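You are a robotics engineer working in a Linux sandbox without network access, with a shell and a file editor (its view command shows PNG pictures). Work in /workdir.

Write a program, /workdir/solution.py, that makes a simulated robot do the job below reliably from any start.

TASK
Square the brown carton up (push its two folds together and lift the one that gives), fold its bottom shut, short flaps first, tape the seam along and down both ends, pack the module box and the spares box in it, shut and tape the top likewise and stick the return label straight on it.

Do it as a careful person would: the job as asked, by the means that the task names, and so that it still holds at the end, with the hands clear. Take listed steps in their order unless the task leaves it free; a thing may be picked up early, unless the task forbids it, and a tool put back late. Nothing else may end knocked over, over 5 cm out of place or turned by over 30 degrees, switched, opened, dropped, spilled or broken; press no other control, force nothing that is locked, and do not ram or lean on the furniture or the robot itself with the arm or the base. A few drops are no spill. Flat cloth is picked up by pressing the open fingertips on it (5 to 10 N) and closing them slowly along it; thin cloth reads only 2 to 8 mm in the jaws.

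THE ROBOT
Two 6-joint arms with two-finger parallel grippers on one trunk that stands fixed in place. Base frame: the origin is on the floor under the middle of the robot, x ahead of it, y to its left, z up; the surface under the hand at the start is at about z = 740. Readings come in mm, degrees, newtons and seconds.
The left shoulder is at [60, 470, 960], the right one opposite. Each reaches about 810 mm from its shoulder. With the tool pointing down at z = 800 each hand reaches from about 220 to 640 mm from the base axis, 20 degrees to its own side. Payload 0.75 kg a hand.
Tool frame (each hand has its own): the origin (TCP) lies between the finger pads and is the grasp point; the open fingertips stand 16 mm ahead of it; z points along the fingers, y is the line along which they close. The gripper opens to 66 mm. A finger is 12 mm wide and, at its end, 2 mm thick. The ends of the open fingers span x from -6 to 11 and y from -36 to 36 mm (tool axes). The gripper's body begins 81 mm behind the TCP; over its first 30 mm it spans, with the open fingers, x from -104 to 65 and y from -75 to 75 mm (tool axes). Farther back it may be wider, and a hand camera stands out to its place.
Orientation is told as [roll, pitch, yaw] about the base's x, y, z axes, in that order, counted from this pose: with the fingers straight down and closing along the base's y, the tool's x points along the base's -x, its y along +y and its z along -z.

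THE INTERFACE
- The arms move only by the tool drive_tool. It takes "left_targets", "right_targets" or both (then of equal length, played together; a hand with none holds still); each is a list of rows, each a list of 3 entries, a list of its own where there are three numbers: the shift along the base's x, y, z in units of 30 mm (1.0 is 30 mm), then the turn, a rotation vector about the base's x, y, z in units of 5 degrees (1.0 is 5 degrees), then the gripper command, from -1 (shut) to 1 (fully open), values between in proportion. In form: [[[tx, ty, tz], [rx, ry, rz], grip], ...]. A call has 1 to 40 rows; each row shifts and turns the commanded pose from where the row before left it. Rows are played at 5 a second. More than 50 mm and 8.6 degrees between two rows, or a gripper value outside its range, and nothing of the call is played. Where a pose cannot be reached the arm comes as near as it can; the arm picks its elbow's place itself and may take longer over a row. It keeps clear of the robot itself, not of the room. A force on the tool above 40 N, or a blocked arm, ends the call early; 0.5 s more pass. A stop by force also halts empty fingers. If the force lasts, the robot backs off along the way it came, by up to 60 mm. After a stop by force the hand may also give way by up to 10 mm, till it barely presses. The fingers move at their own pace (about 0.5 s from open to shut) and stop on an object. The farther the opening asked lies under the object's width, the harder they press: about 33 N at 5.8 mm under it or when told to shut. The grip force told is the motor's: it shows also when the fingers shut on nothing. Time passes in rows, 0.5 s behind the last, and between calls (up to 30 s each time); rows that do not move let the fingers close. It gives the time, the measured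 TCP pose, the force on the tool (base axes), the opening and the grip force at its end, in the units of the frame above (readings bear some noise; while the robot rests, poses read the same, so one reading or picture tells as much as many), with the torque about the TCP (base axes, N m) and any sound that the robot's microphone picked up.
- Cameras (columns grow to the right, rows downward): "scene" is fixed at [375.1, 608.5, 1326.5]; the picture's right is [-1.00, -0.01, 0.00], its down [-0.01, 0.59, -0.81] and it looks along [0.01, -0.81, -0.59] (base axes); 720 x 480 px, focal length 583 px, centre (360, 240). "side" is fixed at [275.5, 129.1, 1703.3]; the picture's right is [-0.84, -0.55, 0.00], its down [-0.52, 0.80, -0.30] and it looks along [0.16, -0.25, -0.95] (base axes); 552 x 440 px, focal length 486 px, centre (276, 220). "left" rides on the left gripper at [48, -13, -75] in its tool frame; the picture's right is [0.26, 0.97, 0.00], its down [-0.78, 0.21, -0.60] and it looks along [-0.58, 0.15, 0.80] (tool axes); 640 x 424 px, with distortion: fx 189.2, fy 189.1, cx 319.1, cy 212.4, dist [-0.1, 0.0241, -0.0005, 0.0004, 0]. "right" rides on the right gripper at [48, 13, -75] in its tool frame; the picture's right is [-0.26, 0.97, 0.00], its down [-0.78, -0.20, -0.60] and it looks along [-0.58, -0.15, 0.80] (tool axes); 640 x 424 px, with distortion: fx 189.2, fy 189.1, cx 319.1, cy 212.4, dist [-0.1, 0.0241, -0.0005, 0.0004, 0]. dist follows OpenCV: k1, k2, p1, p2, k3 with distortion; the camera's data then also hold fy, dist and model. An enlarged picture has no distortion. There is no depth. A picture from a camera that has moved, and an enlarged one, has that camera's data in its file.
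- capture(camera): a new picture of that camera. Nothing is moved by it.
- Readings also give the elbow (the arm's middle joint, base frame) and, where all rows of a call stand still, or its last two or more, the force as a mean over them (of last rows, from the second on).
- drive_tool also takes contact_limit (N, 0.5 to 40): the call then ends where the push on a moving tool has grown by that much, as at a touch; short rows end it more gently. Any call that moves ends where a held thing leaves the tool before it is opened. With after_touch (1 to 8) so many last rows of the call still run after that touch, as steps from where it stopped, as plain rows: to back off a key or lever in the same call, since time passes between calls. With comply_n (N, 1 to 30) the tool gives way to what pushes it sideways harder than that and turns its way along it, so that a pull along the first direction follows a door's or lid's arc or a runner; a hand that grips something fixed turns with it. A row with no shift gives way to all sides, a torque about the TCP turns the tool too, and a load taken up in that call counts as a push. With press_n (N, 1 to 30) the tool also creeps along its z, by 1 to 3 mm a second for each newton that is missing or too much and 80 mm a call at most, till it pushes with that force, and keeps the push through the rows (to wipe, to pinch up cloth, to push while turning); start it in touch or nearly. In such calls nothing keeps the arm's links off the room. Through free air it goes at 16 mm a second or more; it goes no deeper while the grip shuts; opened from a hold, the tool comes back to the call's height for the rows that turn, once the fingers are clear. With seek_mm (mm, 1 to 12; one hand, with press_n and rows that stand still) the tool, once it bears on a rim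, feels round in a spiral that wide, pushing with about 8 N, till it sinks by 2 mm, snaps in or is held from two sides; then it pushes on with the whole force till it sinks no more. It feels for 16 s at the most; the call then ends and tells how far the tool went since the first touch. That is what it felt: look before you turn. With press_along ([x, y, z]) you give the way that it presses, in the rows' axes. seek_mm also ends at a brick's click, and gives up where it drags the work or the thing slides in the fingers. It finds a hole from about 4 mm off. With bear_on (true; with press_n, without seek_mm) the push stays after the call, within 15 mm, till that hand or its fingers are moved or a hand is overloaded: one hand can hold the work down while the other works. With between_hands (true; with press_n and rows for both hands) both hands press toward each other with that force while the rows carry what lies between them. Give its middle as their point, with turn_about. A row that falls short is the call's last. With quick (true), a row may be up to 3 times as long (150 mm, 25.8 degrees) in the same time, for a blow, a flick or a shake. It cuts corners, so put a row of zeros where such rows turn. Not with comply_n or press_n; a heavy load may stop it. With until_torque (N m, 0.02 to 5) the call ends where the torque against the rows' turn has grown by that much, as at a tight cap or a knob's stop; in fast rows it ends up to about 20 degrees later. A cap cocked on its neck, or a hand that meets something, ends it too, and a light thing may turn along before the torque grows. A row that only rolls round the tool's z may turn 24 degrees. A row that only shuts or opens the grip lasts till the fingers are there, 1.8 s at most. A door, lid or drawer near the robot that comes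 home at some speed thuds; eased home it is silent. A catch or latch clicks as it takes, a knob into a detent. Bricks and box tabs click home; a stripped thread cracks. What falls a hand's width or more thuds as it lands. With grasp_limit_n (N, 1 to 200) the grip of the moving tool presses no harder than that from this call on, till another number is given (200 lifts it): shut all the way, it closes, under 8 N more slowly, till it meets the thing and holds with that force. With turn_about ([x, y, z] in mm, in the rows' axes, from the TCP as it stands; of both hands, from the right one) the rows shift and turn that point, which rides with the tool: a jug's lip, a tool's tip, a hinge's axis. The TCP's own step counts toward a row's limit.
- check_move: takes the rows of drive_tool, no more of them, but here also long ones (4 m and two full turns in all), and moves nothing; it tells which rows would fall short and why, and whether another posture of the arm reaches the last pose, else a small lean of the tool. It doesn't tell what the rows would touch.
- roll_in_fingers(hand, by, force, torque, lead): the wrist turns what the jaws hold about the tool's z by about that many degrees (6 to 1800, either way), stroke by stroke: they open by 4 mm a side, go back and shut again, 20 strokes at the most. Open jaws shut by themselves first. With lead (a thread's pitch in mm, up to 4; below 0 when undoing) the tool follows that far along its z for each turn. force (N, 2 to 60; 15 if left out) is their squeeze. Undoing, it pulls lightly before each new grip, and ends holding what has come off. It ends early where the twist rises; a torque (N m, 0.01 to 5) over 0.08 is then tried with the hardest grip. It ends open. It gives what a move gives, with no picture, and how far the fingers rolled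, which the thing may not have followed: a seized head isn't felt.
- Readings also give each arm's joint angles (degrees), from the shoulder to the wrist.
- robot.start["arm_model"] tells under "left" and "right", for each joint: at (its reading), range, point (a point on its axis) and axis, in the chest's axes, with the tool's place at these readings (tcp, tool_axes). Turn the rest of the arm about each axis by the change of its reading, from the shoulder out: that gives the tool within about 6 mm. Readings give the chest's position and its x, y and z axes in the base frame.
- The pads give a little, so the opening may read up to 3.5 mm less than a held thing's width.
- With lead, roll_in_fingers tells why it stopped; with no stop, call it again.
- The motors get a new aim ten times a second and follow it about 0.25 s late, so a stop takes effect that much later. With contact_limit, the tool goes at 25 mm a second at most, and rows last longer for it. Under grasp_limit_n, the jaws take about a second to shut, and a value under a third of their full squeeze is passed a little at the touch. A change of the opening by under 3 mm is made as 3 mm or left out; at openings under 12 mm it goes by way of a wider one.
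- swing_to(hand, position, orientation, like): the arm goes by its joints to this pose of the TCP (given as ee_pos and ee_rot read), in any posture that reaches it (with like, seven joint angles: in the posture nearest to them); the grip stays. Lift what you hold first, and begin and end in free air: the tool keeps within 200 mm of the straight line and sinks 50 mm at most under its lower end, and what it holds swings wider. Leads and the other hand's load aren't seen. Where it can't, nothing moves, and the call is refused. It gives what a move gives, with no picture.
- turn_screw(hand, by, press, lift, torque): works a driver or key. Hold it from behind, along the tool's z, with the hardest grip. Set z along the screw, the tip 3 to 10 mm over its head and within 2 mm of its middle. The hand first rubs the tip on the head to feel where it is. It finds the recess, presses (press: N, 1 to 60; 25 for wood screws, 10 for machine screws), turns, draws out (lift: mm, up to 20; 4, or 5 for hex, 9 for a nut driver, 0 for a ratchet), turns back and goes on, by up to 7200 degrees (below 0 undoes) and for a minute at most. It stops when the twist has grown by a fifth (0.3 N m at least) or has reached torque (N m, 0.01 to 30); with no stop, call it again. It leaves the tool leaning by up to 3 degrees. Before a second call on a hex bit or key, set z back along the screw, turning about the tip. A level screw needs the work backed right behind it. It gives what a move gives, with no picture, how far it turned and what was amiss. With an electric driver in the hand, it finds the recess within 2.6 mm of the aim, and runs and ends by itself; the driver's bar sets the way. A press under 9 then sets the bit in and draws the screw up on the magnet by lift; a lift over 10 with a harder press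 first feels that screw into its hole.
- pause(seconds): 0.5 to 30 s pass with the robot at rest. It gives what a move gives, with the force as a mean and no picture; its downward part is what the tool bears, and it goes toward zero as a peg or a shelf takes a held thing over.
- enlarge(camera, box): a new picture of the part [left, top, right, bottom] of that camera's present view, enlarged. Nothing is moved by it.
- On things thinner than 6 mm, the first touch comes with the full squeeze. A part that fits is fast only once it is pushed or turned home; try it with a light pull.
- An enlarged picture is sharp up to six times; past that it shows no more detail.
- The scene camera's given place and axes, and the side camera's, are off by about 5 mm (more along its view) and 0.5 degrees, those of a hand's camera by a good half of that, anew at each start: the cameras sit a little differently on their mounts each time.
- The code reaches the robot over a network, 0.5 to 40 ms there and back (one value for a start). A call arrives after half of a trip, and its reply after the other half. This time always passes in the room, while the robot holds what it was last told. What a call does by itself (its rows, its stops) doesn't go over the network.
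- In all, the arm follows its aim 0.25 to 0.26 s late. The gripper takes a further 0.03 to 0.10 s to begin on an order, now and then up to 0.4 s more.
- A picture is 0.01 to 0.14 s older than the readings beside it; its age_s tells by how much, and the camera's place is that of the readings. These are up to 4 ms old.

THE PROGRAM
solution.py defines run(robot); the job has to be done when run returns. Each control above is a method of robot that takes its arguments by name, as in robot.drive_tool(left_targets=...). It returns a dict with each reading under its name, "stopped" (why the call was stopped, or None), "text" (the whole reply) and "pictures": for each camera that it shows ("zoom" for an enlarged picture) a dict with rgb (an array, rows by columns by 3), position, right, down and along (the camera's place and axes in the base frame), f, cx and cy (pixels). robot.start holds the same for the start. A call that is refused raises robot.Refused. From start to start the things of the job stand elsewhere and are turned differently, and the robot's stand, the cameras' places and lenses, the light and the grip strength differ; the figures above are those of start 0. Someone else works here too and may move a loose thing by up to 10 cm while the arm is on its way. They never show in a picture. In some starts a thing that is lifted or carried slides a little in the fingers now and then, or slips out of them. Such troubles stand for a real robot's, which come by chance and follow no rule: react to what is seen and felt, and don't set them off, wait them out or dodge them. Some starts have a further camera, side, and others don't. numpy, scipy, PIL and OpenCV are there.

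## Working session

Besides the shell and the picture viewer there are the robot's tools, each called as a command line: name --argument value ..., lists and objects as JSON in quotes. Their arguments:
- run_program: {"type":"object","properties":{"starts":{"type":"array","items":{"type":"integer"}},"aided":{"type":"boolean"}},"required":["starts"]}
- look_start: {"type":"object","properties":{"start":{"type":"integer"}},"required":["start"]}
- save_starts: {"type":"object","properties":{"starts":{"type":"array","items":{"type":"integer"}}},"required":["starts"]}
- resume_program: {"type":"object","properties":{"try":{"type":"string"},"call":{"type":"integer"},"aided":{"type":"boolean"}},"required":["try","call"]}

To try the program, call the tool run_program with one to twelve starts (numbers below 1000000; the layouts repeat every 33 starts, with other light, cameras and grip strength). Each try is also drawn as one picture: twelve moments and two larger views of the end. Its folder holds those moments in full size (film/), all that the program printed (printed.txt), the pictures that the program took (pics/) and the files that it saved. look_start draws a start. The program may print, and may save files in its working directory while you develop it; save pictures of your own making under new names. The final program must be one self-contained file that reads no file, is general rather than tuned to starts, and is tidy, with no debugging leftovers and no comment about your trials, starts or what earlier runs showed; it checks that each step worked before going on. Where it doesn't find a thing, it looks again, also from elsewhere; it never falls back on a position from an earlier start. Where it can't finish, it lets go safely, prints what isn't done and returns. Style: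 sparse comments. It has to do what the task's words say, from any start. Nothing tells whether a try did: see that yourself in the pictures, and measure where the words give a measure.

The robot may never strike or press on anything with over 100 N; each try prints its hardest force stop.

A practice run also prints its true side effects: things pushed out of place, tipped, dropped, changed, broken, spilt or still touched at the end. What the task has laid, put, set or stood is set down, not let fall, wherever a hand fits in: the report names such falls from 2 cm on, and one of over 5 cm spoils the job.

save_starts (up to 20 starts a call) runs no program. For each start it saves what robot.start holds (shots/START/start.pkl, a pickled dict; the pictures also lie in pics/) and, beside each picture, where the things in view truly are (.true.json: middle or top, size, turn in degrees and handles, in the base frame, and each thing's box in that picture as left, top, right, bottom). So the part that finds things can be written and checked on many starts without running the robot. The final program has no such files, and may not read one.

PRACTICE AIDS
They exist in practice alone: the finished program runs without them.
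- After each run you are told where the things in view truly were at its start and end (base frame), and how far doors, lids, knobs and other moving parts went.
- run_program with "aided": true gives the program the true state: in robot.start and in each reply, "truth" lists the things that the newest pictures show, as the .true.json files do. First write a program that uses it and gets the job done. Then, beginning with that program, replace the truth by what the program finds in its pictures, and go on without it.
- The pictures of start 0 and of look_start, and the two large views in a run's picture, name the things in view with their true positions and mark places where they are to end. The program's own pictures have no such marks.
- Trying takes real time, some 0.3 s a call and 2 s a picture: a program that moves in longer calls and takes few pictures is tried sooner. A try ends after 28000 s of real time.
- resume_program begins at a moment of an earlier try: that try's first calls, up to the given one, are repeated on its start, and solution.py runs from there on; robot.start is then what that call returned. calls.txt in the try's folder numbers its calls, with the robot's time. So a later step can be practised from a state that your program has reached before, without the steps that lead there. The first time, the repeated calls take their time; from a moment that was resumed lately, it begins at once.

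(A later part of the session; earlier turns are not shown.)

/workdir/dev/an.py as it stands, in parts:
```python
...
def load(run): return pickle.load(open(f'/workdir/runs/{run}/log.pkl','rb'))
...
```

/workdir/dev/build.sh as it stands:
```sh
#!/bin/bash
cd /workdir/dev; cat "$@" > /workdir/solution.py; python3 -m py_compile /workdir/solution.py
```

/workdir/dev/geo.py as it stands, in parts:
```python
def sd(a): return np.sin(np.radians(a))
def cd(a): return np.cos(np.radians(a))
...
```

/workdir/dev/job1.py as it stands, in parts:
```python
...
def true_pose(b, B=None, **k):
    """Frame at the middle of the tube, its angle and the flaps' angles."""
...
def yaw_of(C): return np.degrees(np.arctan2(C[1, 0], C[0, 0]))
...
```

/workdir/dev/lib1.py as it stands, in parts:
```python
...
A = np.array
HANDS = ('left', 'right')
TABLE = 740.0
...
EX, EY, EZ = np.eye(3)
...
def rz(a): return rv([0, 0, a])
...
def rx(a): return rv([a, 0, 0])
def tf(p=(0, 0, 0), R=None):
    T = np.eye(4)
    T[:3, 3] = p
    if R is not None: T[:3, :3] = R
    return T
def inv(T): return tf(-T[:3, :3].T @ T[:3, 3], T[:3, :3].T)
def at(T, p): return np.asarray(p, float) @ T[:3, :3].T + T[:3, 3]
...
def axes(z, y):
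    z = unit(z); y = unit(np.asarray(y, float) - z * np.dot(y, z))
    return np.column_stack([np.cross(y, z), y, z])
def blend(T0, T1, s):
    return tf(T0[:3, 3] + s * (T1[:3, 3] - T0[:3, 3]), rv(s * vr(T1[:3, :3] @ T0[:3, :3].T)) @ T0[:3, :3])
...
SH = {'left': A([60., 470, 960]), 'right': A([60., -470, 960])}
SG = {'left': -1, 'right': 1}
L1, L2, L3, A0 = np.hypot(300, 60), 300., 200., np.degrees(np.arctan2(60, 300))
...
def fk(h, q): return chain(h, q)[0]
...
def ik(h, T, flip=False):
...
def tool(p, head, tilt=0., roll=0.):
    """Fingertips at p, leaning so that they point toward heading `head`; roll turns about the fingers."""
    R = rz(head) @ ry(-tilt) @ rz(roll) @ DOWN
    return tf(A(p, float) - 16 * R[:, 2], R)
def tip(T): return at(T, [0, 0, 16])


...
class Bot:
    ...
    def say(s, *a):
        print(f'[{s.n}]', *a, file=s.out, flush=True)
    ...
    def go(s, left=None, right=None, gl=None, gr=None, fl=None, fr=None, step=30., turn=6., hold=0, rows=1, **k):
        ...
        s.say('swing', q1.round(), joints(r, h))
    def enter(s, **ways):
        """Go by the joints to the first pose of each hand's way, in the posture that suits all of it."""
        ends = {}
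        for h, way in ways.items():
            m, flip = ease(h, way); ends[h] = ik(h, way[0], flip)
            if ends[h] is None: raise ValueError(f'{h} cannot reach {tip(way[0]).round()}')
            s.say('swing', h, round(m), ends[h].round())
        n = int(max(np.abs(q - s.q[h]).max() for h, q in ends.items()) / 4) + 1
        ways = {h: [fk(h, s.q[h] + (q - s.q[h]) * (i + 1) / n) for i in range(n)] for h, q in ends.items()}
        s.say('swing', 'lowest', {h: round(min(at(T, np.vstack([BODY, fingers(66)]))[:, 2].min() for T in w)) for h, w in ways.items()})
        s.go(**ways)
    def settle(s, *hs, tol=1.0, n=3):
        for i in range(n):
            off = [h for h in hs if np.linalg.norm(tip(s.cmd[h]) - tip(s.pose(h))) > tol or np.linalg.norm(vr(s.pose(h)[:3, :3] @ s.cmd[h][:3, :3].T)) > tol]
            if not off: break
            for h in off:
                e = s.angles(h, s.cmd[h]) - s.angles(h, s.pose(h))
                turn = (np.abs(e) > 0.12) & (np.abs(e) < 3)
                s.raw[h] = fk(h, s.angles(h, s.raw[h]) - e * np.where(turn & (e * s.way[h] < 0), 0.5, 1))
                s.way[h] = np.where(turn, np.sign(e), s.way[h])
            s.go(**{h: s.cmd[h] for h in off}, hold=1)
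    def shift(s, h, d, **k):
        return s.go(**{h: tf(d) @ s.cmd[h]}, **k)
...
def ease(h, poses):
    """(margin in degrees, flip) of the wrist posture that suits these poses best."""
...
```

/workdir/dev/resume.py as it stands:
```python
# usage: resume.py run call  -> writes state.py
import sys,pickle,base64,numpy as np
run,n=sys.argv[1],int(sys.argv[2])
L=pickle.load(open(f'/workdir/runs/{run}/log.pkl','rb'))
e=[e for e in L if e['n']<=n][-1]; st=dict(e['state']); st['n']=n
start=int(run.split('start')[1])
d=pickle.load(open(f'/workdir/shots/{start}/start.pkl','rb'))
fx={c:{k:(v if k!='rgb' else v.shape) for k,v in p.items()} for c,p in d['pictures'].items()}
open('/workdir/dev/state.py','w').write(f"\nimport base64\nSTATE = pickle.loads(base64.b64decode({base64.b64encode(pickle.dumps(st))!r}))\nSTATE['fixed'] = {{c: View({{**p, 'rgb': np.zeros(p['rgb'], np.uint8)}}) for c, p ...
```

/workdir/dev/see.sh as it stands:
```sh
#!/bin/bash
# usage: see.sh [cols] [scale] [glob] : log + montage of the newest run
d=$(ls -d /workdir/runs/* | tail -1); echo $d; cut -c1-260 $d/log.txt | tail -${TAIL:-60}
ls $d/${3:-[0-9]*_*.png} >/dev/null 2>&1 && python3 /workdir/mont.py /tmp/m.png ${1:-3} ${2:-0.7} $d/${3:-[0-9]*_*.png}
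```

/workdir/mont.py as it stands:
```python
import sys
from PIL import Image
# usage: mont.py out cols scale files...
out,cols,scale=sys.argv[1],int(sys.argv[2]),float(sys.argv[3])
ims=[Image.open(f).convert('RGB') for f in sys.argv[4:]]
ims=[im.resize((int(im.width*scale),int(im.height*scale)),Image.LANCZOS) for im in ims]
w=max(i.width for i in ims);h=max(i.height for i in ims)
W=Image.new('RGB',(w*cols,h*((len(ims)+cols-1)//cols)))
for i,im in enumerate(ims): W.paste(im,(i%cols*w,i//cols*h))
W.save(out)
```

```bash
cd /workdir/dev; python3 - <<'E'
s=open('lib1.py').read()
i=s.index("    def enter(s"); j=s.index("    def settle(s,")
s=s[:i]+'''    def enter(s, floor=900., **ways):
        """Go to the first pose of each hand's way, above `floor`, in the wrist posture that suits all of it."""
        paths = {}
        for h, way in ways.items():
            m, flip = ease(h, way)
            if m < -90: raise ValueError(f'{h} cannot reach {[tip(T).round() for T in way if ik(h, T) is None][:1]}')
            s.say('swing', h, round(m), ik(h, way[0], flip).round())
            paths[h] = arc(h, s.q[h], ik(h, way[0], flip), floor)
        s.go(**paths)
'''+s[j:]
s+='''
def wrist(T): return at(T, [0, 0, -L3])
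def lowest(T): return at(T, HULL)[:, 2].min()
HULL = A([[x, y, z] for x, y, z in ((0, 36, 16), (18, 75, -78), (-18, 75, -78), (65, 30, -65), (-104, 24, -95), (-104, 24, -140), (35, 35, -230), (-35, 35, -230)) for y in (y, -y)], float)
def arc(h, q0, q1, floor):
    """Poses from q0 to q1: the wrist's joints turn evenly, its middle goes straight but for a rise over `floor`."""
    w0, w1 = wrist(fk(h, q0)), wrist(fk(h, q1))
    n = int(max(np.abs(q1 - q0).max() / 4, np.linalg.norm(w1 - w0) / 25)) + 1
    def pose(s, up):
        w = w0 + s * (w1 - w0) + up * EZ - SH[h]
        w *= min(1, (L1 + L2 - 1) / np.linalg.norm(w))
        return fk(h, np.r_[ik(h, tf(SH[h] + w + L3 * EZ))[:3], (q0 + s * (q1 - q0))[3:]])
    S = np.linspace(0, 1, n + 1)
    up = A([max(0, floor - lowest(pose(s, 0))) for s in S])
    up = A([max(u, u + floor - lowest(pose(s, u))) for s, u in zip(S, up)])
    rise = lambda s, u: [pose(s, v) for v in np.arange(0, u, 25.)]
    return rise(0, up[0]) + [pose(s, u) for s, u in zip(S, up)] + rise(1, up[-1])[::-1]
'''
open('lib1.py','w').write(s)
E
cat >> job1.py <<'E'
def stand(b, B, a, spot):
    """Pinch the upper wall through the bottom end and stand the tube on its top flaps."""
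    G = lambda d: tf([70 * cd(a), -d, 70 * sd(a) + 1.75], axes(EY, EZ)) @ tf([0, 0, -16])
    yaw = yaw_of(B); up = B[2, 3] + 0
    E = tf([spot[0], spot[1], TABLE + 120], rz(spot[2]) @ rx(-90))
    lift = lambda T, z: tf([0, 0, z]) @ T
    over = [lift(blend(B, E, s), np.interp(s, [0, .3, .7, 1], [25, 60, 45, 15])) for s in np.linspace(0, 1, 11)]
    best = max(((ease('right', [B @ G(135) @ r, B @ G(32) @ r] + [T @ G(32) @ r for T in over]), i, r) for i, r in enumerate((tf(), tf(R=rz(180))))), key=lambda c: c[:2])[2]
    way = [lift(B @ G(135) @ best, 70), B @ G(135) @ best, B @ G(32) @ best] + [T @ G(32) @ best for T in over]
    b.enter(right=way, floor=890); b.go(right=way[1], gr=0.1); b.settle('right'); b.go(right=way[2], step=12, hold=1)
    b.go(gr=-1, rows=4); true_pose(b)
    b.load['right'] = (1.1, at(inv(G(32) @ best), [0, 0, 0]))
    b.go(right=way[3:], step=15, hold=1); true_pose(b, over[-1])
    b.load['right'] = (0, np.zeros(3))
    b.go(right=E @ G(32) @ best, step=5, hold=1); b.go(gr=-0.3, rows=4); b.shift('right', 115 * EZ, step=15)
def opening(B):
    """Frame in the upper opening of a standing carton, at the level of the long flaps' creases."""
    return tf([B[0, 3], B[1, 3], B[2, 3] + 48], rz(yaw_of(B)))
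E
cat > t_b.py <<'E'
def main(b):
    B, a, f = true_pose(b)
    b.go(left=tool([330, 200, 980], -60, 20, 0))
    stand(b, B, a, (380, -90, -90))
    true_pose(b)
E
python3 resume.py 039_start28 32; ./build.sh lib1.py state.py geo.py job1.py t_b.py; python3 dry.py 039_start28 32 | tail -20
```

```text
[34] swing right 30 [100.  20. 132. -81.  95.  63.]
dry ok
```

```bash
cd /workdir/dev; python3 - <<'E'
s=open('job1.py').read()
i=s.index("def stand("); j=s.index("def opening(")
s=s[:i]+'''def stand(b, B, a, spot):
    """Pinch the upper wall through the bottom end and stand the tube on its top flaps."""
    edge = tf([70 * cd(a), -120, 70 * sd(a) + 1.75])
    G = lambda d, pitch=0, off=0: edge @ tf(R=rx(-pitch)) @ tf([0, d - 16, off], axes(EY, EZ))
    E = tf([spot[0], spot[1], TABLE + 120], rz(spot[2]) @ rx(-90))
    lift = lambda T, z: tf([0, 0, z]) @ T
    over = [lift(blend(B, E, s), np.interp(s, [0, .3, .7, 1], [25, 60, 45, 15])) for s in np.linspace(0, 1, 11)]
    ways = [[T @ r for T in [lift(B @ G(-20, 18, 18), 60), B @ G(-12, 18, 18), B @ G(50, 18, 18), B @ G(88)] + [T @ G(88) for T in over + [E]]] for r in (tf(), tf(R=rz(180)))]
    way = max(ways, key=lambda w: ease('right', w)[0])
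    b.enter(right=way, floor=890); b.go(right=way[1], gr=1, step=15); b.settle('right'); b.go(right=way[2:4], step=12, hold=1)
    b.go(gr=-1, rows=4); true_pose(b)
    b.load['right'] = (1.1, at(inv(way[3]), B[:3, 3]))
    b.go(right=way[4:-1], step=15, hold=1); true_pose(b, over[-1])
    b.load['right'] = (0, np.zeros(3))
    b.go(right=way[-1], step=5, hold=1); b.go(gr=-0.3, rows=4); b.shift('right', 115 * EZ, step=15)
'''+s[j:]
open('job1.py','w').write(s)
E
./build.sh lib1.py state.py geo.py job1.py t_b.py; python3 dry.py 039_start28 32 | tail -20
```

```text
[34] swing right 30 [ 97.   6. 131. -72.  82.  47.]
dry ok
```

resume_program --try "039_start28" --call 32 --aided true

```text
start 28: the program ran to its end; ended at 76 s after 17 calls; force stops 0; side effects: none; picture: runs/044_start28/film.png
truly, at the start (base frame, mm): brown carton middle [359.0, -160.0, 742.0], turned -90.0 degrees; module box middle [288.0, 29.0, 755.0], turned 1.0 degrees; brown carton inside top [317.0, -160.0, 813.0], turned -90.0 degrees; spares box middle [296.0, 159.0, 756.0], turned -97.0 degrees; return label middle [446.0, 105.0, 815.0], turned -68.0 degrees; label feeder middle [477.0, 117.0, 777.0], turned -68.0 degrees; brown carton back wall middle [358.0, -300.0, 751.0], turned to 178.0 degrees (shut 90.0, open 0.0); brown carton left wall middle [359.0, -130.0, 748.0], turned to 2.0 degrees (shut 90.0, open 0.0); brown carton back bottom flap middle [274.0, -300.0, 751.0], turned to 0.0 degrees (shut 90.0, open 0.0); brown carton back top flap middle [442.0, -301.0, 751.0], turned to 0.0 degrees (shut 90.0, open 0.0); brown carton right wall middle [358.0, -330.0, 744.0], turned to 2.0 degrees (shut 90.0, open 0.0); brown carton front bottom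 flap middle [275.0, -160.0, 742.0], turned to 0.0 degrees (shut 90.0, open 0.0); brown carton left bottom flap middle [279.0, -130.0, 748.0], turned to 0.0 degrees (shut 90.0, open 0.0); power socket middle [325.0, 310.0, 749.0], turned 3.0 degrees; guide pin middle [390.0, 310.0, 753.0], turned -87.0 degrees; brown carton front top flap middle [443.0, -161.0, 742.0], turned to 0.0 degrees (shut 90.0, open 0.0)
truly, at the end (base frame, mm): brown carton middle [310.0, -89.0, 859.0], turned -90.0 degrees; module box middle [283.0, 40.0, 755.0], turned 1.0 degrees; brown carton inside top [382.0, -89.0, 901.0], turned -90.0 degrees; spares box middle [296.0, 159.0, 756.0], turned -97.0 degrees; return label middle [446.0, 105.0, 815.0], turned -68.0 degrees; brown carton back bottom flap middle [453.0, -106.0, 943.0], turned to 0.0 degrees (shut 90.0, open 0.0); brown carton right bottom flap middle [381.0, -199.0, 939.0], turned to -0.0 degrees (shut 90.0, open 0.0); brown carton left bottom flap middle [382.0, 4.0, 939.0], turned to 0.0 degrees (shut 90.0, open 0.0); brown carton front bottom flap middle [310.0, -89.0, 943.0], turned to 0.0 degrees (shut 90.0, open 0.0); brown carton back wall middle [453.0, -106.0, 859.0], turned to 96.8 degrees (shut 90.0, open 0.0); brown carton right wall middle [382.0, -199.0, 859.0], turned to 83.2 degrees (shut 90.0, open 0.0); brown carton left wall middle [382.0, 4.0, 859.0], turned to 83.2 degrees (shut 90.0, open 0.0); brown carton back top flap middle [453.0, -106.0, 775.0], turned to 0.0 degrees (shut 90.0, open 0.0); power socket middle [325.0, 310.0, 749.0], turned 3.0 degrees; guide pin middle [390.0, 310.0, 753.0], turned -87.0 degrees; brown carton right top flap middle [381.0, -199.0, 779.0], turned to -0.0 degrees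 (shut 90.0, open 0.0)
truly, parts that move: brown carton back wall turns from 90 (shut) to 0 (open) degrees: 178 at the start, 96.7 to 178 on the way, 96.8 at the end; brown carton left wall turns from 90 (shut) to 0 (open) degrees: 2 at the start, 2 to 83.3 on the way, 83.2 at the end; brown carton back bottom flap turns from 90 (shut) to 0 (open) degrees: 0 at the start, 0 to 0 on the way, 0 at the end; brown carton back top flap turns from 90 (shut) to 0 (open) degrees: 0 at the start, 0 to 0 on the way, 0 at the end; brown carton right wall turns from 90 (shut) to 0 (open) degrees: 2 at the start, 2 to 83.3 on the way, 83.2 at the end; brown carton front bottom flap turns from 90 (shut) to 0 (open) degrees: 0 at the start, 0 to 0 on the way, 0 at the end; brown carton left bottom flap turns from 90 (shut) to 0 (open) degrees: 0 at the start, 0 to 0 on the way, 0 at the end; brown carton front top flap turns from 90 (shut) to 0 (open) degrees: 0 at the start, 0 to 0 on the way, 0 at the end
```

```bash
cd /workdir/dev; TAIL=48 ./see.sh 4 0.6 | cut -c1-250
```

```text
/workdir/runs/044_start28
[33] TRUE C[ 362 -157  742] y-91 t0 bb=0 bt=0 lb=0 lt=0 lw=79 rb=-0 rt=-0 rw=79
[33] B [ 362. -170.  812.] X [-0.02 -1.   -0.  ] Y [ 1.   -0.02 -0.  ] 79.2 res 0.7
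[34] l [330 200 979] e[ 0 0 -1] 0d F[ 7 -6 1] w0.0
[34] swing right 30 [ 97.   6. 131. -72.  82.  47.]
[35] r [ 157 -406 895] e[-63 -14 -19] 81d F[ 7 1 -2] w0.0 right hand out of reach, approached as far as the arm can: row 12 (row 12: the arm would meet the robot's body; short by 9.0 mm and 4.0 degrees)
[36] r [ 154 -209 937] e[-75 -28 -30] 82d F[-3 -7 -1] w0.0
[37] r [ 165 -210 877] e[-71 -29 -27] 81d F[-0 1 4] w65.5
[38] r [ 237 -182 902] e[ 1 -1 -2] 1d F[ 2 -4 3] w65.5
[39] r [ 235 -180 904] e[-1 1 -0] 0d F[ 0 -1 2] w65.5
[40] r [ 235 -180 903] e[-0 1 -1] 0d F[-0 2 -0] w65.5
[41] r [ 329 -180 883] e[-0 3 0] 1d F[-1 -5 5] w65.5
[42] r [ 329 -180 884] e[-0 3 1] 1d F[-1 -5 4] w2.5
[43] TRUE C[ 362 -157  742] y-91 t0 bb=0 bt=0 fb=0 lb=0 lt=0 lw=79 rb=-0 rt=-0 rw=79
[43] B [ 362. -170.  812.] X [-0.02 -1.   -0.  ] Y [ 1.   -0.02 -0.  ] 79.2 res 0.7
[44] r [ 452 -102 910] e[2 2 3] 1d F[-14 -13 -4] w2.5
[45] TRUE C[310 -88 874] y-90 t89 bb=0 bt=0 fb=0 ft=0 lb=0 lt=0 lw=83 rb=-0 rt=-0 rw=83
[45] B [381. -97. 875.] X [-0.   -1.    0.01] Y [ 0.01 -0.01 -1.  ] 83.1 res 0.7
[46] r [ 452 -102 895] e[1 1 3] 1d F[2 2 4] w2.5
[47] r [ 451 -102 895] e[1 1 3] 0d F[-5 -5 -2] w23.5
[48] r [ 453 -101 1008] e[2 2 1] 1d F[-14 -14 -7] w23.5
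[49] TRUE C[310 -89 859] y-90 t90 bb=0 bt=0 fb=0 lb=0 lw=83 rb=-0 rt=-0 rw=83
[49] B [382. -97. 859.] X [-0. -1. -0.] Y [ 0.  0. -1.] 83.2 res 0.8
```

```bash
cd /workdir/dev; cat >> job1.py <<'E'
def on_short(U, s, a, r=48, tilt=32):
    """Closed fingertips on the outer face of the short flap at end s, folded in by a."""
    return U @ tool([s * (101.75 - r * sd(a) + 3.5 * cd(a)), 0, -4 + r * cd(a) + 3.5 * sd(a)], 90 + 90 * s, tilt, 90 * -s)
def on_long(U, h, s, a, x=0, r=50, tilt=35, roll=0):
    """Closed fingertips on the outer face of the long flap at side s."""
    return U @ tool([x, s * (71.75 - r * sd(a) + 5 * cd(a)), r * cd(a) + 4 * sd(a)], 90 + 90 * SG[h], tilt, roll)
E
cat > t_b.py <<'E'
def main(b):
    B, a, f = true_pose(b); U = opening(B)
    S = lambda s, a: on_short(U, s, a, np.interp(a, [90, 135], [48, 40]))
    first = {h: [tf([0, 0, 60]) @ S(SG[h], -15), S(SG[h], -15), S(SG[h], 90), S(SG[h], 140)] for h in HANDS}
    b.go(gl=-1, gr=-1); b.enter(floor=990, **first); b.go(**{h: first[h][1] for h in HANDS}); b.settle(*HANDS)
    for lo, hi in ((0, 45), (60, 90), (100, 120), (130, 145)):
        b.go(**{h: [S(SG[h], a) for a in np.linspace(lo, hi, 4)] for h in HANDS}, step=10, hold=1); true_pose(b)
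    b.go(**{h: [S(SG[h], a) for a in np.linspace(120, 40, 6)] for h in HANDS}, step=15, hold=1); true_pose(b)
E
python3 resume.py 044_start28 49; ./build.sh lib1.py state.py geo.py job1.py t_b.py; python3 dry.py 044_start28 49 | tail -20
```

```text
[51] swing left 34 [46. 22. 73. 24. 63. 39.]
[51] swing right 41 [ 24.  -0. 104.  32.  66.  13.]
dry ok
```

resume_program --try "044_start28" --call 49 --aided true

```text
start 28: the program ran to its end; ended at 96 s after 17 calls; force stops 0; side effects: none; picture: runs/045_start28/film.png
truly, at the start (base frame, mm): brown carton middle [359.0, -160.0, 742.0], turned -90.0 degrees; module box middle [288.0, 29.0, 755.0], turned 1.0 degrees; brown carton inside top [317.0, -160.0, 813.0], turned -90.0 degrees; spares box middle [296.0, 159.0, 756.0], turned -97.0 degrees; return label middle [446.0, 105.0, 815.0], turned -68.0 degrees; label feeder middle [477.0, 117.0, 777.0], turned -68.0 degrees; brown carton back wall middle [358.0, -300.0, 751.0], turned to 178.0 degrees (shut 90.0, open 0.0); brown carton left wall middle [359.0, -130.0, 748.0], turned to 2.0 degrees (shut 90.0, open 0.0); brown carton back bottom flap middle [274.0, -300.0, 751.0], turned to 0.0 degrees (shut 90.0, open 0.0); brown carton back top flap middle [442.0, -301.0, 751.0], turned to 0.0 degrees (shut 90.0, open 0.0); brown carton right wall middle [358.0, -330.0, 744.0], turned to 2.0 degrees (shut 90.0, open 0.0); brown carton front bottom flap middle [275.0, -160.0, 742.0], turned to 0.0 degrees (shut 90.0, open 0.0); brown carton left bottom flap middle [279.0, -130.0, 748.0], turned to 0.0 degrees (shut 90.0, open 0.0); power socket middle [325.0, 310.0, 749.0], turned 3.0 degrees; guide pin middle [390.0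, 310.0, 753.0], turned -87.0 degrees; brown carton front top flap middle [443.0, -161.0, 742.0], turned to 0.0 degrees (shut 90.0, open 0.0)
truly, at the end (base frame, mm): brown carton middle [306.0, -93.0, 859.0], turned -89.0 degrees; module box middle [283.0, 40.0, 755.0], turned 1.0 degrees; brown carton inside top [377.0, -92.0, 901.0], turned -89.0 degrees; spares box middle [296.0, 159.0, 756.0], turned -97.0 degrees; return label middle [446.0, 105.0, 815.0], turned -68.0 degrees; brown carton left bottom flap middle [375.0, -26.0, 918.0], turned to 65.3 degrees (shut 90.0, open 0.0); brown carton right bottom flap middle [380.0, -165.0, 918.0], turned to 65.2 degrees (shut 90.0, open 0.0); brown carton left wall middle [376.0, 6.0, 859.0], turned to 86.9 degrees (shut 90.0, open 0.0); brown carton right wall middle [379.0, -197.0, 859.0], turned to 86.9 degrees (shut 90.0, open 0.0); brown carton back bottom flap middle [450.0, -98.0, 943.0], turned to -1.5 degrees (shut 90.0, open 0.0); brown carton front bottom flap middle [305.0, -93.0, 943.0], turned to -1.5 degrees (shut 90.0, open 0.0); brown carton back wall middle [449.0, -98.0, 859.0], turned to 93.1 degrees (shut 90.0, open 0.0); brown carton left top flap middle [376.0, 6.0, 779.0], turned to 0.0 degrees (shut 90.0, open 0.0); brown carton right top flap middle [379.0, -197.0, 779.0], turned to -0.0 degrees (shut 90.0, open 0.0); brown carton back top flap middle [449.0, -98.0, 775.0], turned to 0.9 degrees (shut 90.0, open 0.0); brown carton front top flap middle [307.0, -93.0, 775.0], turned to 1.4 degrees (shut 90.0, open 0.0)
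truly, parts that move: brown carton back wall turns from 90 (shut) to 0 (open) degrees: 178 at the start, 92.9 to 178 on the way, 93.1 at the end; brown carton left wall turns from 90 (shut) to 0 (open) degrees: 2 at the start, 2 to 87.1 on the way, 86.9 at the end; brown carton back bottom flap turns from 90 (shut) to 0 (open) degrees: 0 at the start, -2.4 to 0 on the way, -1.5 at the end; brown carton back top flap turns from 90 (shut) to 0 (open) degrees: 0 at the start, -1.2 to 2.2 on the way, 0.9 at the end; brown carton right wall turns from 90 (shut) to 0 (open) degrees: 2 at the start, 2 to 87.1 on the way, 86.9 at the end; brown carton front bottom flap turns from 90 (shut) to 0 (open) degrees: 0 at the start, -1.5 to 0 on the way, -1.5 at the end; brown carton left bottom flap turns from 90 (shut) to 0 (open) degrees: 0 at the start, 0 to 123.3 on the way, 65.3 at the end; brown carton front top flap turns from 90 (shut) to 0 (open) degrees: 0 at the start, 0 to 6.1 on the way, 1.4 at the end
```

```bash
cd /workdir/dev; TAIL=48 ./see.sh 3 0.75 | cut -c1-250
```

```text
/workdir/runs/045_start28
[50] TRUE C[310 -89 859] y-90 t90 bb=0 bt=0 fb=0 lb=0 lw=83 rb=-0 rt=-0 rw=83
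[50] B [382. -97. 859.] X [-0. -1. -0.] Y [ 0.  0. -1.] 83.2 res 0.8
[51] l [329 202 980] e[-1 2 -0] 0d F[ 3 -2 -2] w0.0 | r [ 453 -101 1009] e[2 2 2] 1d F[-10 -10 -5] w0.0
[51] swing left 34 [46. 22. 73. 24. 63. 39.]
[51] swing right 41 [ 24.  -0. 104.  32.  66.  13.]
[52] l [ 380  22 1009] e[-1 1 0] 0d F[-3 4 2] w0.0 | r [ 382 -212 1008] e[ 1 3 -1] 1d F[10 5 2] w0.0
[53] l [382 21 949] e[-0 1 1] 0d F[ 1 -0 5] w0.0 | r [ 380 -212 949] e[-1 3 0] 1d F[0 1 4] w0.0
[54] l [382 19 948] e[ 0 -1 -0] 1d F[-8 8 -0] w0.0 | r [ 381 -215 945] e[-1 -0 -3] 0d F[-5 -2 0] w0.0
[55] l [382 20 946] e[-0 0 -3] 0d F[ 7 -7 1] w0.0 | r [ 383 -215 949] e[1 0 0] 0d F[ 1 2 -6] w0.0
[56] l [382 20 947] e[ 0 -0 -2] 0d F[ 0 0 -5] w0.0 | r [ 384 -215 949] e[2 0 1] 0d F[10 4 0] w0.0
[57] l [395 -17 942] e[13 10 3] 1d F[-8 16 0] w0.0 | r [ 390 -177 944] e[ 8 -9 4] 2d F[ -7 -10  2] w0.0
[58] TRUE C[314 -90 859] y-90 t90 bb=-1 bt=2 fb=-1 ft=0 lb=30 lt=0 lw=83 rb=34 rt=-0 rw=83
[58] B [385. -98. 859.] X [ 0. -1.  0.] Y [ 0. -0. -1.] 83.3 res 0.6
[59] l [392 -37 914] e[10 7 8] 2d F[-1 5 5] w0.0 | r [ 386 -154 915] e[ 5 -2 8] 1d F[ 2 -2 10] w0.0
[60] TRUE C[311 -92 859] y-90 t90 bb=-2 bt=0 fb=-2 ft=2 lb=77 lt=0 lw=87 rb=80 rt=-0 rw=87
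[60] B [382. -96. 859.] X [-0. -1.  0.] Y [-0. -0. -1.] 86.9 res 0.6
[61] l [385 -35 892] e[ 3 -1 7] 1d F[ 6 -8 5] w0.0 | r [ 382 -156 893] e[0 5 8] 1d F[2 4 6] w0.0
[62] TRUE C[306 -92 859] y-90 t90 bb=-2 bt=-1 fb=-2 ft=6 lb=108 lt=0 lw=87 rb=109 rt=-0 rw=87
[62] B [378. -96. 859.] X [ 0. -1.  0.] Y [ 0. -0. -1.] 87.1 res 0.5
[63] l [379 -29 882] e[-2 -8 10] 2d F[ 10 -15  4] w0.0 | r [ 380 -162 884] e[-2 12 12] 2d F[ 3 6 14] w0.0
[64] TRUE C[304 -93 859] y-89 t90 bb=-2 bt=-1 fb=-2 ft=6 lb=123 lt=0 lw=87 rb=123 rt=-0 rw=87
[64] B [376. -96. 859.] X [ 0.01 -1.   -0.  ] Y [ 0.  0. -1.] 86.8 res 0.6
[65] l [382 -22 935] e[ 0 2 -7] 1d F[ 10 -13 -2] w0.0 | r [ 386 -170 944] e[5 1 2] 1d F[10 6 -2] w0.0
[66] TRUE C[306 -93 859] y-89 t90 bb=-2 bt=1 fb=-2 ft=1 lb=65 lt=0 lw=87 rb=65 rt=-0 rw=87
[66] B [378. -95. 859.] X [ 0.02 -1.   -0.  ] Y [ 0.  0. -1.] 86.9 res 0.4
```

```bash
cd /workdir/dev; cat > t_b.py <<'E'
def main(b):
    B, a, f = true_pose(b); U = opening(B)
    b.shift('left', [0, 100, 80]); b.shift('right', [0, -30, 70])
    Lg = lambda a, r=62: on_long(U, 'right', -1, a, 0, r, 25, 180)
    way = [tf([0, 0, 60]) @ Lg(-20), Lg(-20), Lg(90)]
    b.enter(floor=990, right=way); b.go(right=way[1])
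    for lo, hi in ((-10, 10), (15, 25), (30, 45), (50, 70)):
        b.go(right=[Lg(a) for a in np.linspace(lo, hi, 3)], step=6, hold=1); true_pose(b)
    b.go(right=[Lg(a) for a in np.linspace(50, -20, 5)]); b.shift('right', 60 * EZ); B, a, f = true_pose(b); U = opening(B)
    for h in HANDS:
        s = SG[h]
        S = lambda a, r=52: U @ tool([s * (101.75 - r * sd(a) + 8 * cd(a)), 0, -4 + r * cd(a) + 3.5 * sd(a)], 90 + 90 * s, 6, 0)
        way = [tf([0, 0, 70]) @ S(60), S(60), S(160)]
        b.enter(floor=990, **{h: way}); b.go(**{h: way[1]})
        for lo, hi in ((70, 130), (135, 145), (150, 160)):
            b.go(**{h: [S(a) for a in np.linspace(lo, hi, 4)]}, step=10, hold=1); true_pose(b)
        b.go(**{h: [S(a) for a in np.linspace(140, 60, 5)] + [way[0], tf([0, -s * 120, 0]) @ way[0]]}); true_pose(b)
E
python3 resume.py 045_start28 66; ./build.sh lib1.py state.py geo.py job1.py t_b.py; python3 dry.py 045_start28 66 | tail -20
```

```text
[69] swing right 39 [ 52.   0.  98.  17.  63. 136.]
         ~~~~~~~~^^^
  File "<string>", line 261, in run
  File "<string>", line 455, in main
  File "<string>", line 240, in enter
ValueError: left cannot reach [array([ 377.,  -35., 1002.])]
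```

resume_program --try "045_start28" --call 66 --aided true

```text
start 28: the program crashed; ended at 116 s after 16 calls; force stops 0; side effects: none; picture: runs/046_start28/film.png
truly, at the start (base frame, mm): brown carton middle [359.0, -160.0, 742.0], turned -90.0 degrees; module box middle [288.0, 29.0, 755.0], turned 1.0 degrees; brown carton inside top [317.0, -160.0, 813.0], turned -90.0 degrees; spares box middle [296.0, 159.0, 756.0], turned -97.0 degrees; return label middle [446.0, 105.0, 815.0], turned -68.0 degrees; label feeder middle [477.0, 117.0, 777.0], turned -68.0 degrees; brown carton back wall middle [358.0, -300.0, 751.0], turned to 178.0 degrees (shut 90.0, open 0.0); brown carton left wall middle [359.0, -130.0, 748.0], turned to 2.0 degrees (shut 90.0, open 0.0); brown carton back bottom flap middle [274.0, -300.0, 751.0], turned to 0.0 degrees (shut 90.0, open 0.0); brown carton back top flap middle [442.0, -301.0, 751.0], turned to 0.0 degrees (shut 90.0, open 0.0); brown carton right wall middle [358.0, -330.0, 744.0], turned to 2.0 degrees (shut 90.0, open 0.0); brown carton front bottom flap middle [275.0, -160.0, 742.0], turned to 0.0 degrees (shut 90.0, open 0.0); brown carton left bottom flap middle [279.0, -130.0, 748.0], turned to 0.0 degrees (shut 90.0, open 0.0); power socket middle [325.0, 310.0, 749.0], turned 3.0 degrees; guide pin middle [390.0, 310.0, 753.0], turned -87.0 degrees; brown carton front top flap middle [443.0, -161.0, 742.0], turned to 0.0 degrees (shut 90.0, open 0.0)
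truly, at the end (base frame, mm): brown carton middle [383.0, -93.0, 859.0], turned -83.0 degrees; module box middle [283.0, 40.0, 755.0], turned 1.0 degrees; brown carton inside top [454.0, -84.0, 901.0], turned -83.0 degrees; spares box middle [296.0, 159.0, 756.0], turned -97.0 degrees; return label middle [446.0, 105.0, 815.0], turned -68.0 degrees; brown carton front bottom flap middle [383.0, -93.0, 943.0], turned to 1.0 degrees (shut 90.0, open 0.0); brown carton left bottom flap middle [444.0, -18.0, 918.0], turned to 65.3 degrees (shut 90.0, open 0.0); brown carton left wall middle [441.0, 14.0, 859.0], turned to 87.3 degrees (shut 90.0, open 0.0); brown carton right bottom flap middle [465.0, -155.0, 918.0], turned to 65.1 degrees (shut 90.0, open 0.0); brown carton back bottom flap middle [527.0, -80.0, 943.0], turned to -1.4 degrees (shut 90.0, open 0.0); brown carton left top flap middle [441.0, 14.0, 779.0], turned to 0.0 degrees (shut 90.0, open 0.0); brown carton right wall middle [468.0, -188.0, 859.0], turned to 87.3 degrees (shut 90.0, open 0.0); label feeder middle [477.0, 117.0, 777.0], turned -68.0 degrees; brown carton back wall middle [526.0, -80.0, 859.0], turned to 92.7 degrees (shut 90.0, open 0.0); brown carton front top flap middle [382.0, -93.0, 775.0], turned to -0.4 degrees (shut 90.0, open 0.0); brown carton right top flap middle [467.0, -188.0, 779.0], turned to -0.0 degrees (shut 90.0, open 0.0)
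truly, parts that move: brown carton back wall turns from 90 (shut) to 0 (open) degrees: 178 at the start, 92.7 to 178 on the way, 92.7 at the end; brown carton left wall turns from 90 (shut) to 0 (open) degrees: 2 at the start, 2 to 87.3 on the way, 87.3 at the end; brown carton back bottom flap turns from 90 (shut) to 0 (open) degrees: 0 at the start, -2.4 to 0 on the way, -1.4 at the end; brown carton back top flap turns from 90 (shut) to 0 (open) degrees: 0 at the start, -1.2 to 2.2 on the way, 1.4 at the end; brown carton right wall turns from 90 (shut) to 0 (open) degrees: 2 at the start, 2 to 87.3 on the way, 87.3 at the end; brown carton front bottom flap turns from 90 (shut) to 0 (open) degrees: 0 at the start, -1.5 to 1 on the way, 1 at the end; brown carton left bottom flap turns from 90 (shut) to 0 (open) degrees: 0 at the start, 0 to 123.3 on the way, 65.3 at the end; brown carton front top flap turns from 90 (shut) to 0 (open) degrees: 0 at the start, -0.4 to 6.1 on the way, -0.4 at the end
Traceback (most recent call last):
  File "solution.py", line 261, in run
    try: main(b)
         ~~~~^^^
  File "solution.py", line 455, in main
    b.enter(floor=990, **{h: way}); b.go(**{h: way[1]})
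    ~~~~~~~^^^^^^^^^^^^^^^^^^^^^^^
  File "solution.py", line 240, in enter
    if m < -90: raise ValueError(f'{h} cannot reach {[tip(T).round() for T in way if ik(h, T) is None][:1]}')
                ^^^^^^^^^^^^^^^^^^^^^^^^^^^^^^^^^^^^^^^^^^^^^^^^^^^^^^^^^^^^^^^^^^^^^^^^^^^^^^^^^^^^^^^^^^^^^
ValueError: left cannot reach [array([ 446.,  -27., 1002.])]
```

```bash
cd /workdir/dev; TAIL=70 ./see.sh 4 0.6 | grep -v "\] B \[" | cut -c1-150
```

```text
/workdir/runs/046_start28
[67] TRUE C[306 -93 859] y-89 t90 bb=-2 bt=1 fb=-2 ft=1 lb=65 lt=0 lw=87 rb=65 rt=-0 rw=87
[68] l [ 384  76 1018] e[ 2 0 -4] 1d F[ 9 -9 1] w0.0
[69] r [ 384 -201 1012] e[2 0 0] 0d F[ 0 1 -6] w0.0
[69] swing right 39 [ 52.   0.  98.  17.  63. 136.]
[70] r [ 282 -98 1027] e[ 2 -1 3] 1d F[-4 -7 -3] w0.0
[71] r [281 -96 967] e[1 1 4] 1d F[1 1 4] w0.0
[72] r [311 -97 973] e[-0 -0 4] 1d F[-7 -7 -3] w0.0
[73] TRUE C[318 -93 859] y-88 t90 bb=-2 bt=1 fb=-0 ft=1 lb=65 lt=0 lw=87 rb=65 rt=-0 rw=87
[74] r [328 -96 970] e[0 0 5] 1d F[-8 -7 -1] w0.0
[75] TRUE C[335 -91 859] y-89 t90 bb=-2 bt=1 fb=0 ft=0 lb=65 lt=0 lw=87 rb=65 rt=-0 rw=87
[76] r [346 -96 958] e[0 0 4] 1d F[-7 -7 -1] w0.0
[77] TRUE C[359 -89 859] y-87 t90 bb=-1 bt=1 fb=1 ft=-0 lb=65 lt=0 lw=87 rb=65 rt=-0 rw=87
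[78] r [363 -95 937] e[0 0 5] 1d F[-8 -7 -0] w0.0
[79] TRUE C[383 -93 859] y-83 t90 bb=-1 bt=1 fb=1 ft=-0 lb=65 lt=0 lw=87 rb=65 rt=-0 rw=87
[80] r [282 -98 965] e[ 2 -1 1] 1d F[8 8 0] w0.0
[81] r [ 281 -98 1024] e[ 1 -1 -0] 1d F[ 0 1 -5] w0.0
[82] TRUE C[383 -93 859] y-83 t90 bb=-1 fb=1 ft=-0 lb=65 lt=0 lw=87 rb=65 rt=-0 rw=87
```

```bash
cd /workdir/dev; cat gun0.py; cat >> job1.py <<'E'
def arc_at(a, r, off=3.5):
    """(inward, up) from a crease to a point over the outer face of its flap, folded in by a."""
    return r * sd(a) - off * cd(a), r * cd(a) + off * sd(a)
def fold(b, U):
    def R(a, r=55):
        i, z = arc_at(a, r); return U @ tf([101.75 - i - 33, 0, z - 4 + 16], axes(-EZ, EX))
    def L(a):
        i, z = arc_at(a, np.interp(a, [70, 115], [50, 36])); return U @ tool([-101.75 + i - 7, 0, z - 4 + 5], 0, np.interp(a, [0, 90], [35, 45]), 180)
    up = lambda T, z: tf([0, 0, z]) @ T
    mid = U @ tf([0, -3, -30 + 16], axes(-EZ, EX))
    b.go(gl=-1, gr=1); b.enter(floor=U[2, 3] + 82, left=[up(L(-15), 70), L(-15), L(115)], right=[up(R(-12), 50), R(-12), mid])
    b.go(left=L(-15), right=R(-12))
    b.go(left=[L(a) for a in range(0, 121, 15)], right=[R(a) for a in np.linspace(0, 112, 9)], step=10)
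    b.go(right=mid, step=6, hold=1); true_pose(b)
    def N(a, r=50):
        i, z = arc_at(a, r, 5); return U @ tool([-70, -71.75 + i, z + 5], 0, 45, 180)
    b.go(left=[L(60), up(L(0), 45), up(N(-25), 50), N(-25)]); true_pose(b)
    b.go(left=[N(a) for a in range(-10, 41, 10)], step=8, hold=1); true_pose(b)
    b.go(right=up(mid, 125), step=15); true_pose(b)
    b.go(left=[N(a, 46) for a in range(50, 91, 10)], step=8); b.go(fl=-5 * EZ, rows=2, hold=1); true_pose(b)
    def F(a, r=45):
        i, z = arc_at(a, r); return U @ tool([45, 71.75 - i - 33, z + 2], 180, 15, 180)
    b.enter(floor=U[2, 3] + 82, right=[up(F(-15), 50), F(-15), F(90)]); b.go(right=F(-15))
    b.go(right=[F(a, np.interp(a, [40, 90], [50, 39])) for a in range(0, 91, 10)], step=8); b.go(fr=-5 * EZ, rows=2, hold=1); true_pose(b)
    H = lambda z: U @ tool([-65, 0, z + 8], 0, 40, 180)
    b.go(left=up(b.cmd['left'], 25), fl=0 * EZ); b.go(left=H(25), gl=1, rows=3); b.go(left=H(1), step=6); b.go(fl=-8 * EZ, rows=2, hold=1)
    b.go(right=up(b.cmd['right'], 100), fr=0 * EZ); true_pose(b)
E
cat > t_b.py <<'E'
def main(b):
    B, a, f = true_pose(b); fold(b, opening(B))
E
python3 resume.py 044_start28 49; ./build.sh lib1.py state.py geo.py job1.py t_b.py; python3 dry.py 044_start28 49 | tail -20
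```

```text
ROLLER = A([141.5, -51, 0])
def gun_pose(p, head, lean):
    R = rz(head) @ ry(-lean) @ np.column_stack([-EZ, -EX, EY * 0 + np.cross(-EZ, -EX)])
    return tf(A(p, float) - R @ ROLLER, R)
def gun_in_hand(b):
    t = b.truth['blue tape gun']; Ti = inv(b.pose('right'))
    c, h = at(Ti, t['centre']), at(Ti, t['handles'][0])
    a = np.degrees(np.arctan2(c[2] - h[2], -(c[0] - h[0])))
    G = tf(c, ry(a) @ DOWN)
    b.say('in hand', round(a, 1), at(inv(G), [0, 0, 0]).round(0), 'handle miss', (at(G, [-93, -16, 0]) - h).round(1))
    return G
def pick_gun(b, G):
    T = G @ tf([-44, -16, -3], ry(-33) @ DOWN)
    b.go(right=[tf([0, 0, 120]) @ T, tf([-10, 0, 45]) @ T], gr=0.5)
    b.settle('right')
    b.go(right=T, step=10, hold=1); b.settle('right')
    b.go(gr=-1, hold=4)
    b.load['right'] = (4.5, at(inv(T) @ G, [30, 0, 0]))
    b.shift('right', [0, 0, 150], step=15, hold=2)
    b.look('right', 'g'); b.report()
    return gun_in_hand(b)
[51] swing left 37 [ 45.  19.  75.  27.  62. 127.]
[51] swing right 37 [  42.   14.   78.    0.   87. -138.]
[66] swing right 38 [ 36.  21.  71.  12.  80. 125.]
dry ok
```

resume_program --try "044_start28" --call 49 --aided true

```text
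start 28: the program ran to its end; ended at 132 s after 29 calls; force stops 0; side effects: none; picture: runs/047_start28/film.png
truly, at the start (base frame, mm): brown carton middle [359.0, -160.0, 742.0], turned -90.0 degrees; module box middle [288.0, 29.0, 755.0], turned 1.0 degrees; brown carton inside top [317.0, -160.0, 813.0], turned -90.0 degrees; spares box middle [296.0, 159.0, 756.0], turned -97.0 degrees; return label middle [446.0, 105.0, 815.0], turned -68.0 degrees; label feeder middle [477.0, 117.0, 777.0], turned -68.0 degrees; brown carton back wall middle [358.0, -300.0, 751.0], turned to 178.0 degrees (shut 90.0, open 0.0); brown carton left wall middle [359.0, -130.0, 748.0], turned to 2.0 degrees (shut 90.0, open 0.0); brown carton back bottom flap middle [274.0, -300.0, 751.0], turned to 0.0 degrees (shut 90.0, open 0.0); brown carton back top flap middle [442.0, -301.0, 751.0], turned to 0.0 degrees (shut 90.0, open 0.0); brown carton right wall middle [358.0, -330.0, 744.0], turned to 2.0 degrees (shut 90.0, open 0.0); brown carton front bottom flap middle [275.0, -160.0, 742.0], turned to 0.0 degrees (shut 90.0, open 0.0); brown carton left bottom flap middle [279.0, -130.0, 748.0], turned to 0.0 degrees (shut 90.0, open 0.0); power socket middle [325.0, 310.0, 749.0], turned 3.0 degrees; guide pin middle [390.0, 310.0, 753.0], turned -87.0 degrees; brown carton front top flap middle [443.0, -161.0, 742.0], turned to 0.0 degrees (shut 90.0, open 0.0)
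truly, at the end (base frame, mm): brown carton middle [386.0, -63.0, 859.0], turned -140.0 degrees; module box middle [283.0, 41.0, 755.0], turned 2.0 degrees; brown carton inside top [433.0, -118.0, 901.0], turned -140.0 degrees; spares box middle [296.0, 159.0, 756.0], turned -97.0 degrees; return label middle [446.0, 105.0, 815.0], turned -68.0 degrees; brown carton front bottom flap middle [389.0, -66.0, 943.0], turned to 6.5 degrees (shut 90.0, open 0.0); brown carton right bottom flap middle [381.0, -161.0, 915.0], turned to 71.4 degrees (shut 90.0, open 0.0); brown carton left bottom flap middle [489.0, -71.0, 922.0], turned to 57.5 degrees (shut 90.0, open 0.0); brown carton back bottom flap middle [481.0, -172.0, 943.0], turned to -1.4 degrees (shut 90.0, open 0.0); brown carton front top flap middle [386.0, -63.0, 775.0], turned to 0.1 degrees (shut 90.0, open 0.0); brown carton left wall middle [511.0, -52.0, 859.0], turned to 90.7 degrees (shut 90.0, open 0.0); brown carton right wall middle [356.0, -183.0, 859.0], turned to 90.7 degrees (shut 90.0, open 0.0); brown carton left top flap middle [511.0, -52.0, 779.0], turned to 0.4 degrees (shut 90.0, open 0.0); brown carton back wall middle [481.0, -171.0, 859.0], turned to 89.3 degrees (shut 90.0, open 0.0); brown carton right top flap middle [356.0, -183.0, 779.0], turned to -0.0 degrees (shut 90.0, open 0.0); label feeder middle [477.0, 117.0, 777.0], turned -68.0 degrees
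truly, parts that move: brown carton back wall turns from 90 (shut) to 0 (open) degrees: 178 at the start, 87.4 to 178 on the way, 89.3 at the end; brown carton left wall turns from 90 (shut) to 0 (open) degrees: 2 at the start, 2 to 92.6 on the way, 90.7 at the end; brown carton back bottom flap turns from 90 (shut) to 0 (open) degrees: 0 at the start, -1.5 to 0 on the way, -1.4 at the end; brown carton back top flap turns from 90 (shut) to 0 (open) degrees: 0 at the start, -1.4 to 2.4 on the way, 1.4 at the end; brown carton right wall turns from 90 (shut) to 0 (open) degrees: 2 at the start, 2 to 92.6 on the way, 90.7 at the end; brown carton front bottom flap turns from 90 (shut) to 0 (open) degrees: 0 at the start, -1.4 to 22 on the way, 6.5 at the end; brown carton left bottom flap turns from 90 (shut) to 0 (open) degrees: 0 at the start, 0 to 100.7 on the way, 57.5 at the end; brown carton front top flap turns from 90 (shut) to 0 (open) degrees: 0 at the start, -0.1 to 4.4 on the way, 0.1 at the end
```

```bash
cd /workdir/dev; TAIL=70 ./see.sh 4 0.8 | grep -v "\] B \[" | cut -c1-150
```

```text
/workdir/runs/047_start28
[50] TRUE C[310 -89 859] y-90 t90 bb=0 bt=0 fb=0 lb=0 lw=83 rb=-0 rt=-0 rw=83
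[51] l [329 202 980] e[-1 2 -0] 0d F[ 3 -2 -2] w0.0 | r [ 453 -101 1007] e[ 2 2 -0] 1d F[6 6 3] w66.0
[51] swing left 37 [ 45.  19.  75.  27.  62. 127.]
[51] swing right 37 [  42.   14.   78.    0.   87. -138.]
[52] l [ 376  48 1018] e[ 1 1 -0] 0d F[-8 7 -3] w0.0 | r [ 382 -178 1004] e[ 0 3 -2] 1d F[10 9 2] w66.0
[53] l [ 382  29 1026] e[1 1 1] 1d F[-9 8 -3] w0.0 | r [ 381 -178 1004] e[-0 3 -2] 1d F[10 9 2] w66.0
[54] l [383 28 957] e[1 1 1] 1d F[1 0 4] w0.0 | r [ 381 -178 959] e[-1 3 2] 1d F[1 1 4] w66.0
[55] l [383 -25 902] e[ 1 -3 9] 1d F[ 1 -2 8] w0.0 | r [ 380 -108 891] e[-2 6 5] 1d F[2 3 7] w65.8
[56] r [383 -98 881] e[ 5 -1 4] 1d F[ -8 -11  2] w65.8
[57] TRUE C[309 -89 859] y-89 t90 bb=-2 bt=0 fb=-1 ft=2 lb=100 lt=0 lw=88 rb=114 rt=-0 rw=88
[58] l [282 -28 956] e[-2 -0 1] 1d F[ 2 -0 4] w0.0
[59] TRUE C[309 -88 859] y-89 t90 bb=-2 bt=0 fb=-1 ft=2 lb=101 lt=0 lw=88 rb=113 rt=-0 rw=88
[60] l [330 -31 956] e[-8 -3 3] 1d F[-12 12  2] w0.0
[61] TRUE C[319 -89 859] y-93 t90 bb=-1 bt=2 fb=22 ft=1 lb=98 lt=0 lw=90 rb=113 rt=-0 rw=90
[62] r [378 -95 995] e[-0 2 -7] 1d F[ 0 -0 -6] w66.0
[63] TRUE C[332 -84 859] y-100 t90 bb=-1 bt=2 fb=8 ft=1 lb=60 lt=0 lw=91 rb=77 rt=-0 rw=91
[64] l [357 -29 917] e[ 1 -1 0] 1d F[-0 -1 3] w0.0
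[65] l [355 -25 908] e[-1 2 -9] 1d F[ 0 -1 3] w0.0
[66] TRUE C[353 -77 859] y-107 t90 bb=-1 bt=2 fb=7 ft=1 lb=60 lt=0 lw=90 rb=70 rw=90
[66] swing right 38 [ 36.  21.  71.  12.  80. 125.]
[67] r [ 405 -121 997] e[ 1 2 -3] 1d F[10 10 2] w66.0
[68] r [ 435 -140 999] e[-1 3 -3] 1d F[9 7 2] w66.0
[69] r [ 436 -140 955] e[0 2 4] 1d F[1 1 5] w66.0
[70] r [ 383 -141 918] e[1 2 6] 1d F[2 1 8] w65.8
[71] r [ 381 -142 910] e[-0 0 -2] 1d F[ 0 -2 4] w66.0
[72] TRUE C[343 -74 859] y-115 t90 bb=-1 bt=1 fb=4 ft=1 lb=59 lt=0 lw=89 rb=88 rt=-0 rw=89
[73] l [357 -27 935] e[ 1 0 -7] 1d F[ 1 -2 -5] w0.0
[74] l [380 -33 943] e[-1 -1 3] 0d F[-9 10 -0] w65.5
[75] l [382 -32 916] e[0 1 0] 1d F[ 0 -2 3] w65.5
[76] l [378 -26 900] e[ -4  7 -16] 2d F[-1 1 3] w65.5
[77] r [ 381 -139 1009] e[-1 4 -3] 1d F[ 0 2 -6] w66.0
[78] TRUE C[386 -63 859] y-140 t90 bb=-1 fb=6 ft=0 lb=58 lt=0 lw=91 rb=71 rt=-0 rw=91
```

```bash
cd /workdir/runs/047_start28; python3 /workdir/mont.py /tmp/m.png 3 0.8 057_a.png 061_a.png 063_a.png film/06*.png film/07*.png film/08*.png
```

```text
(no output)
```

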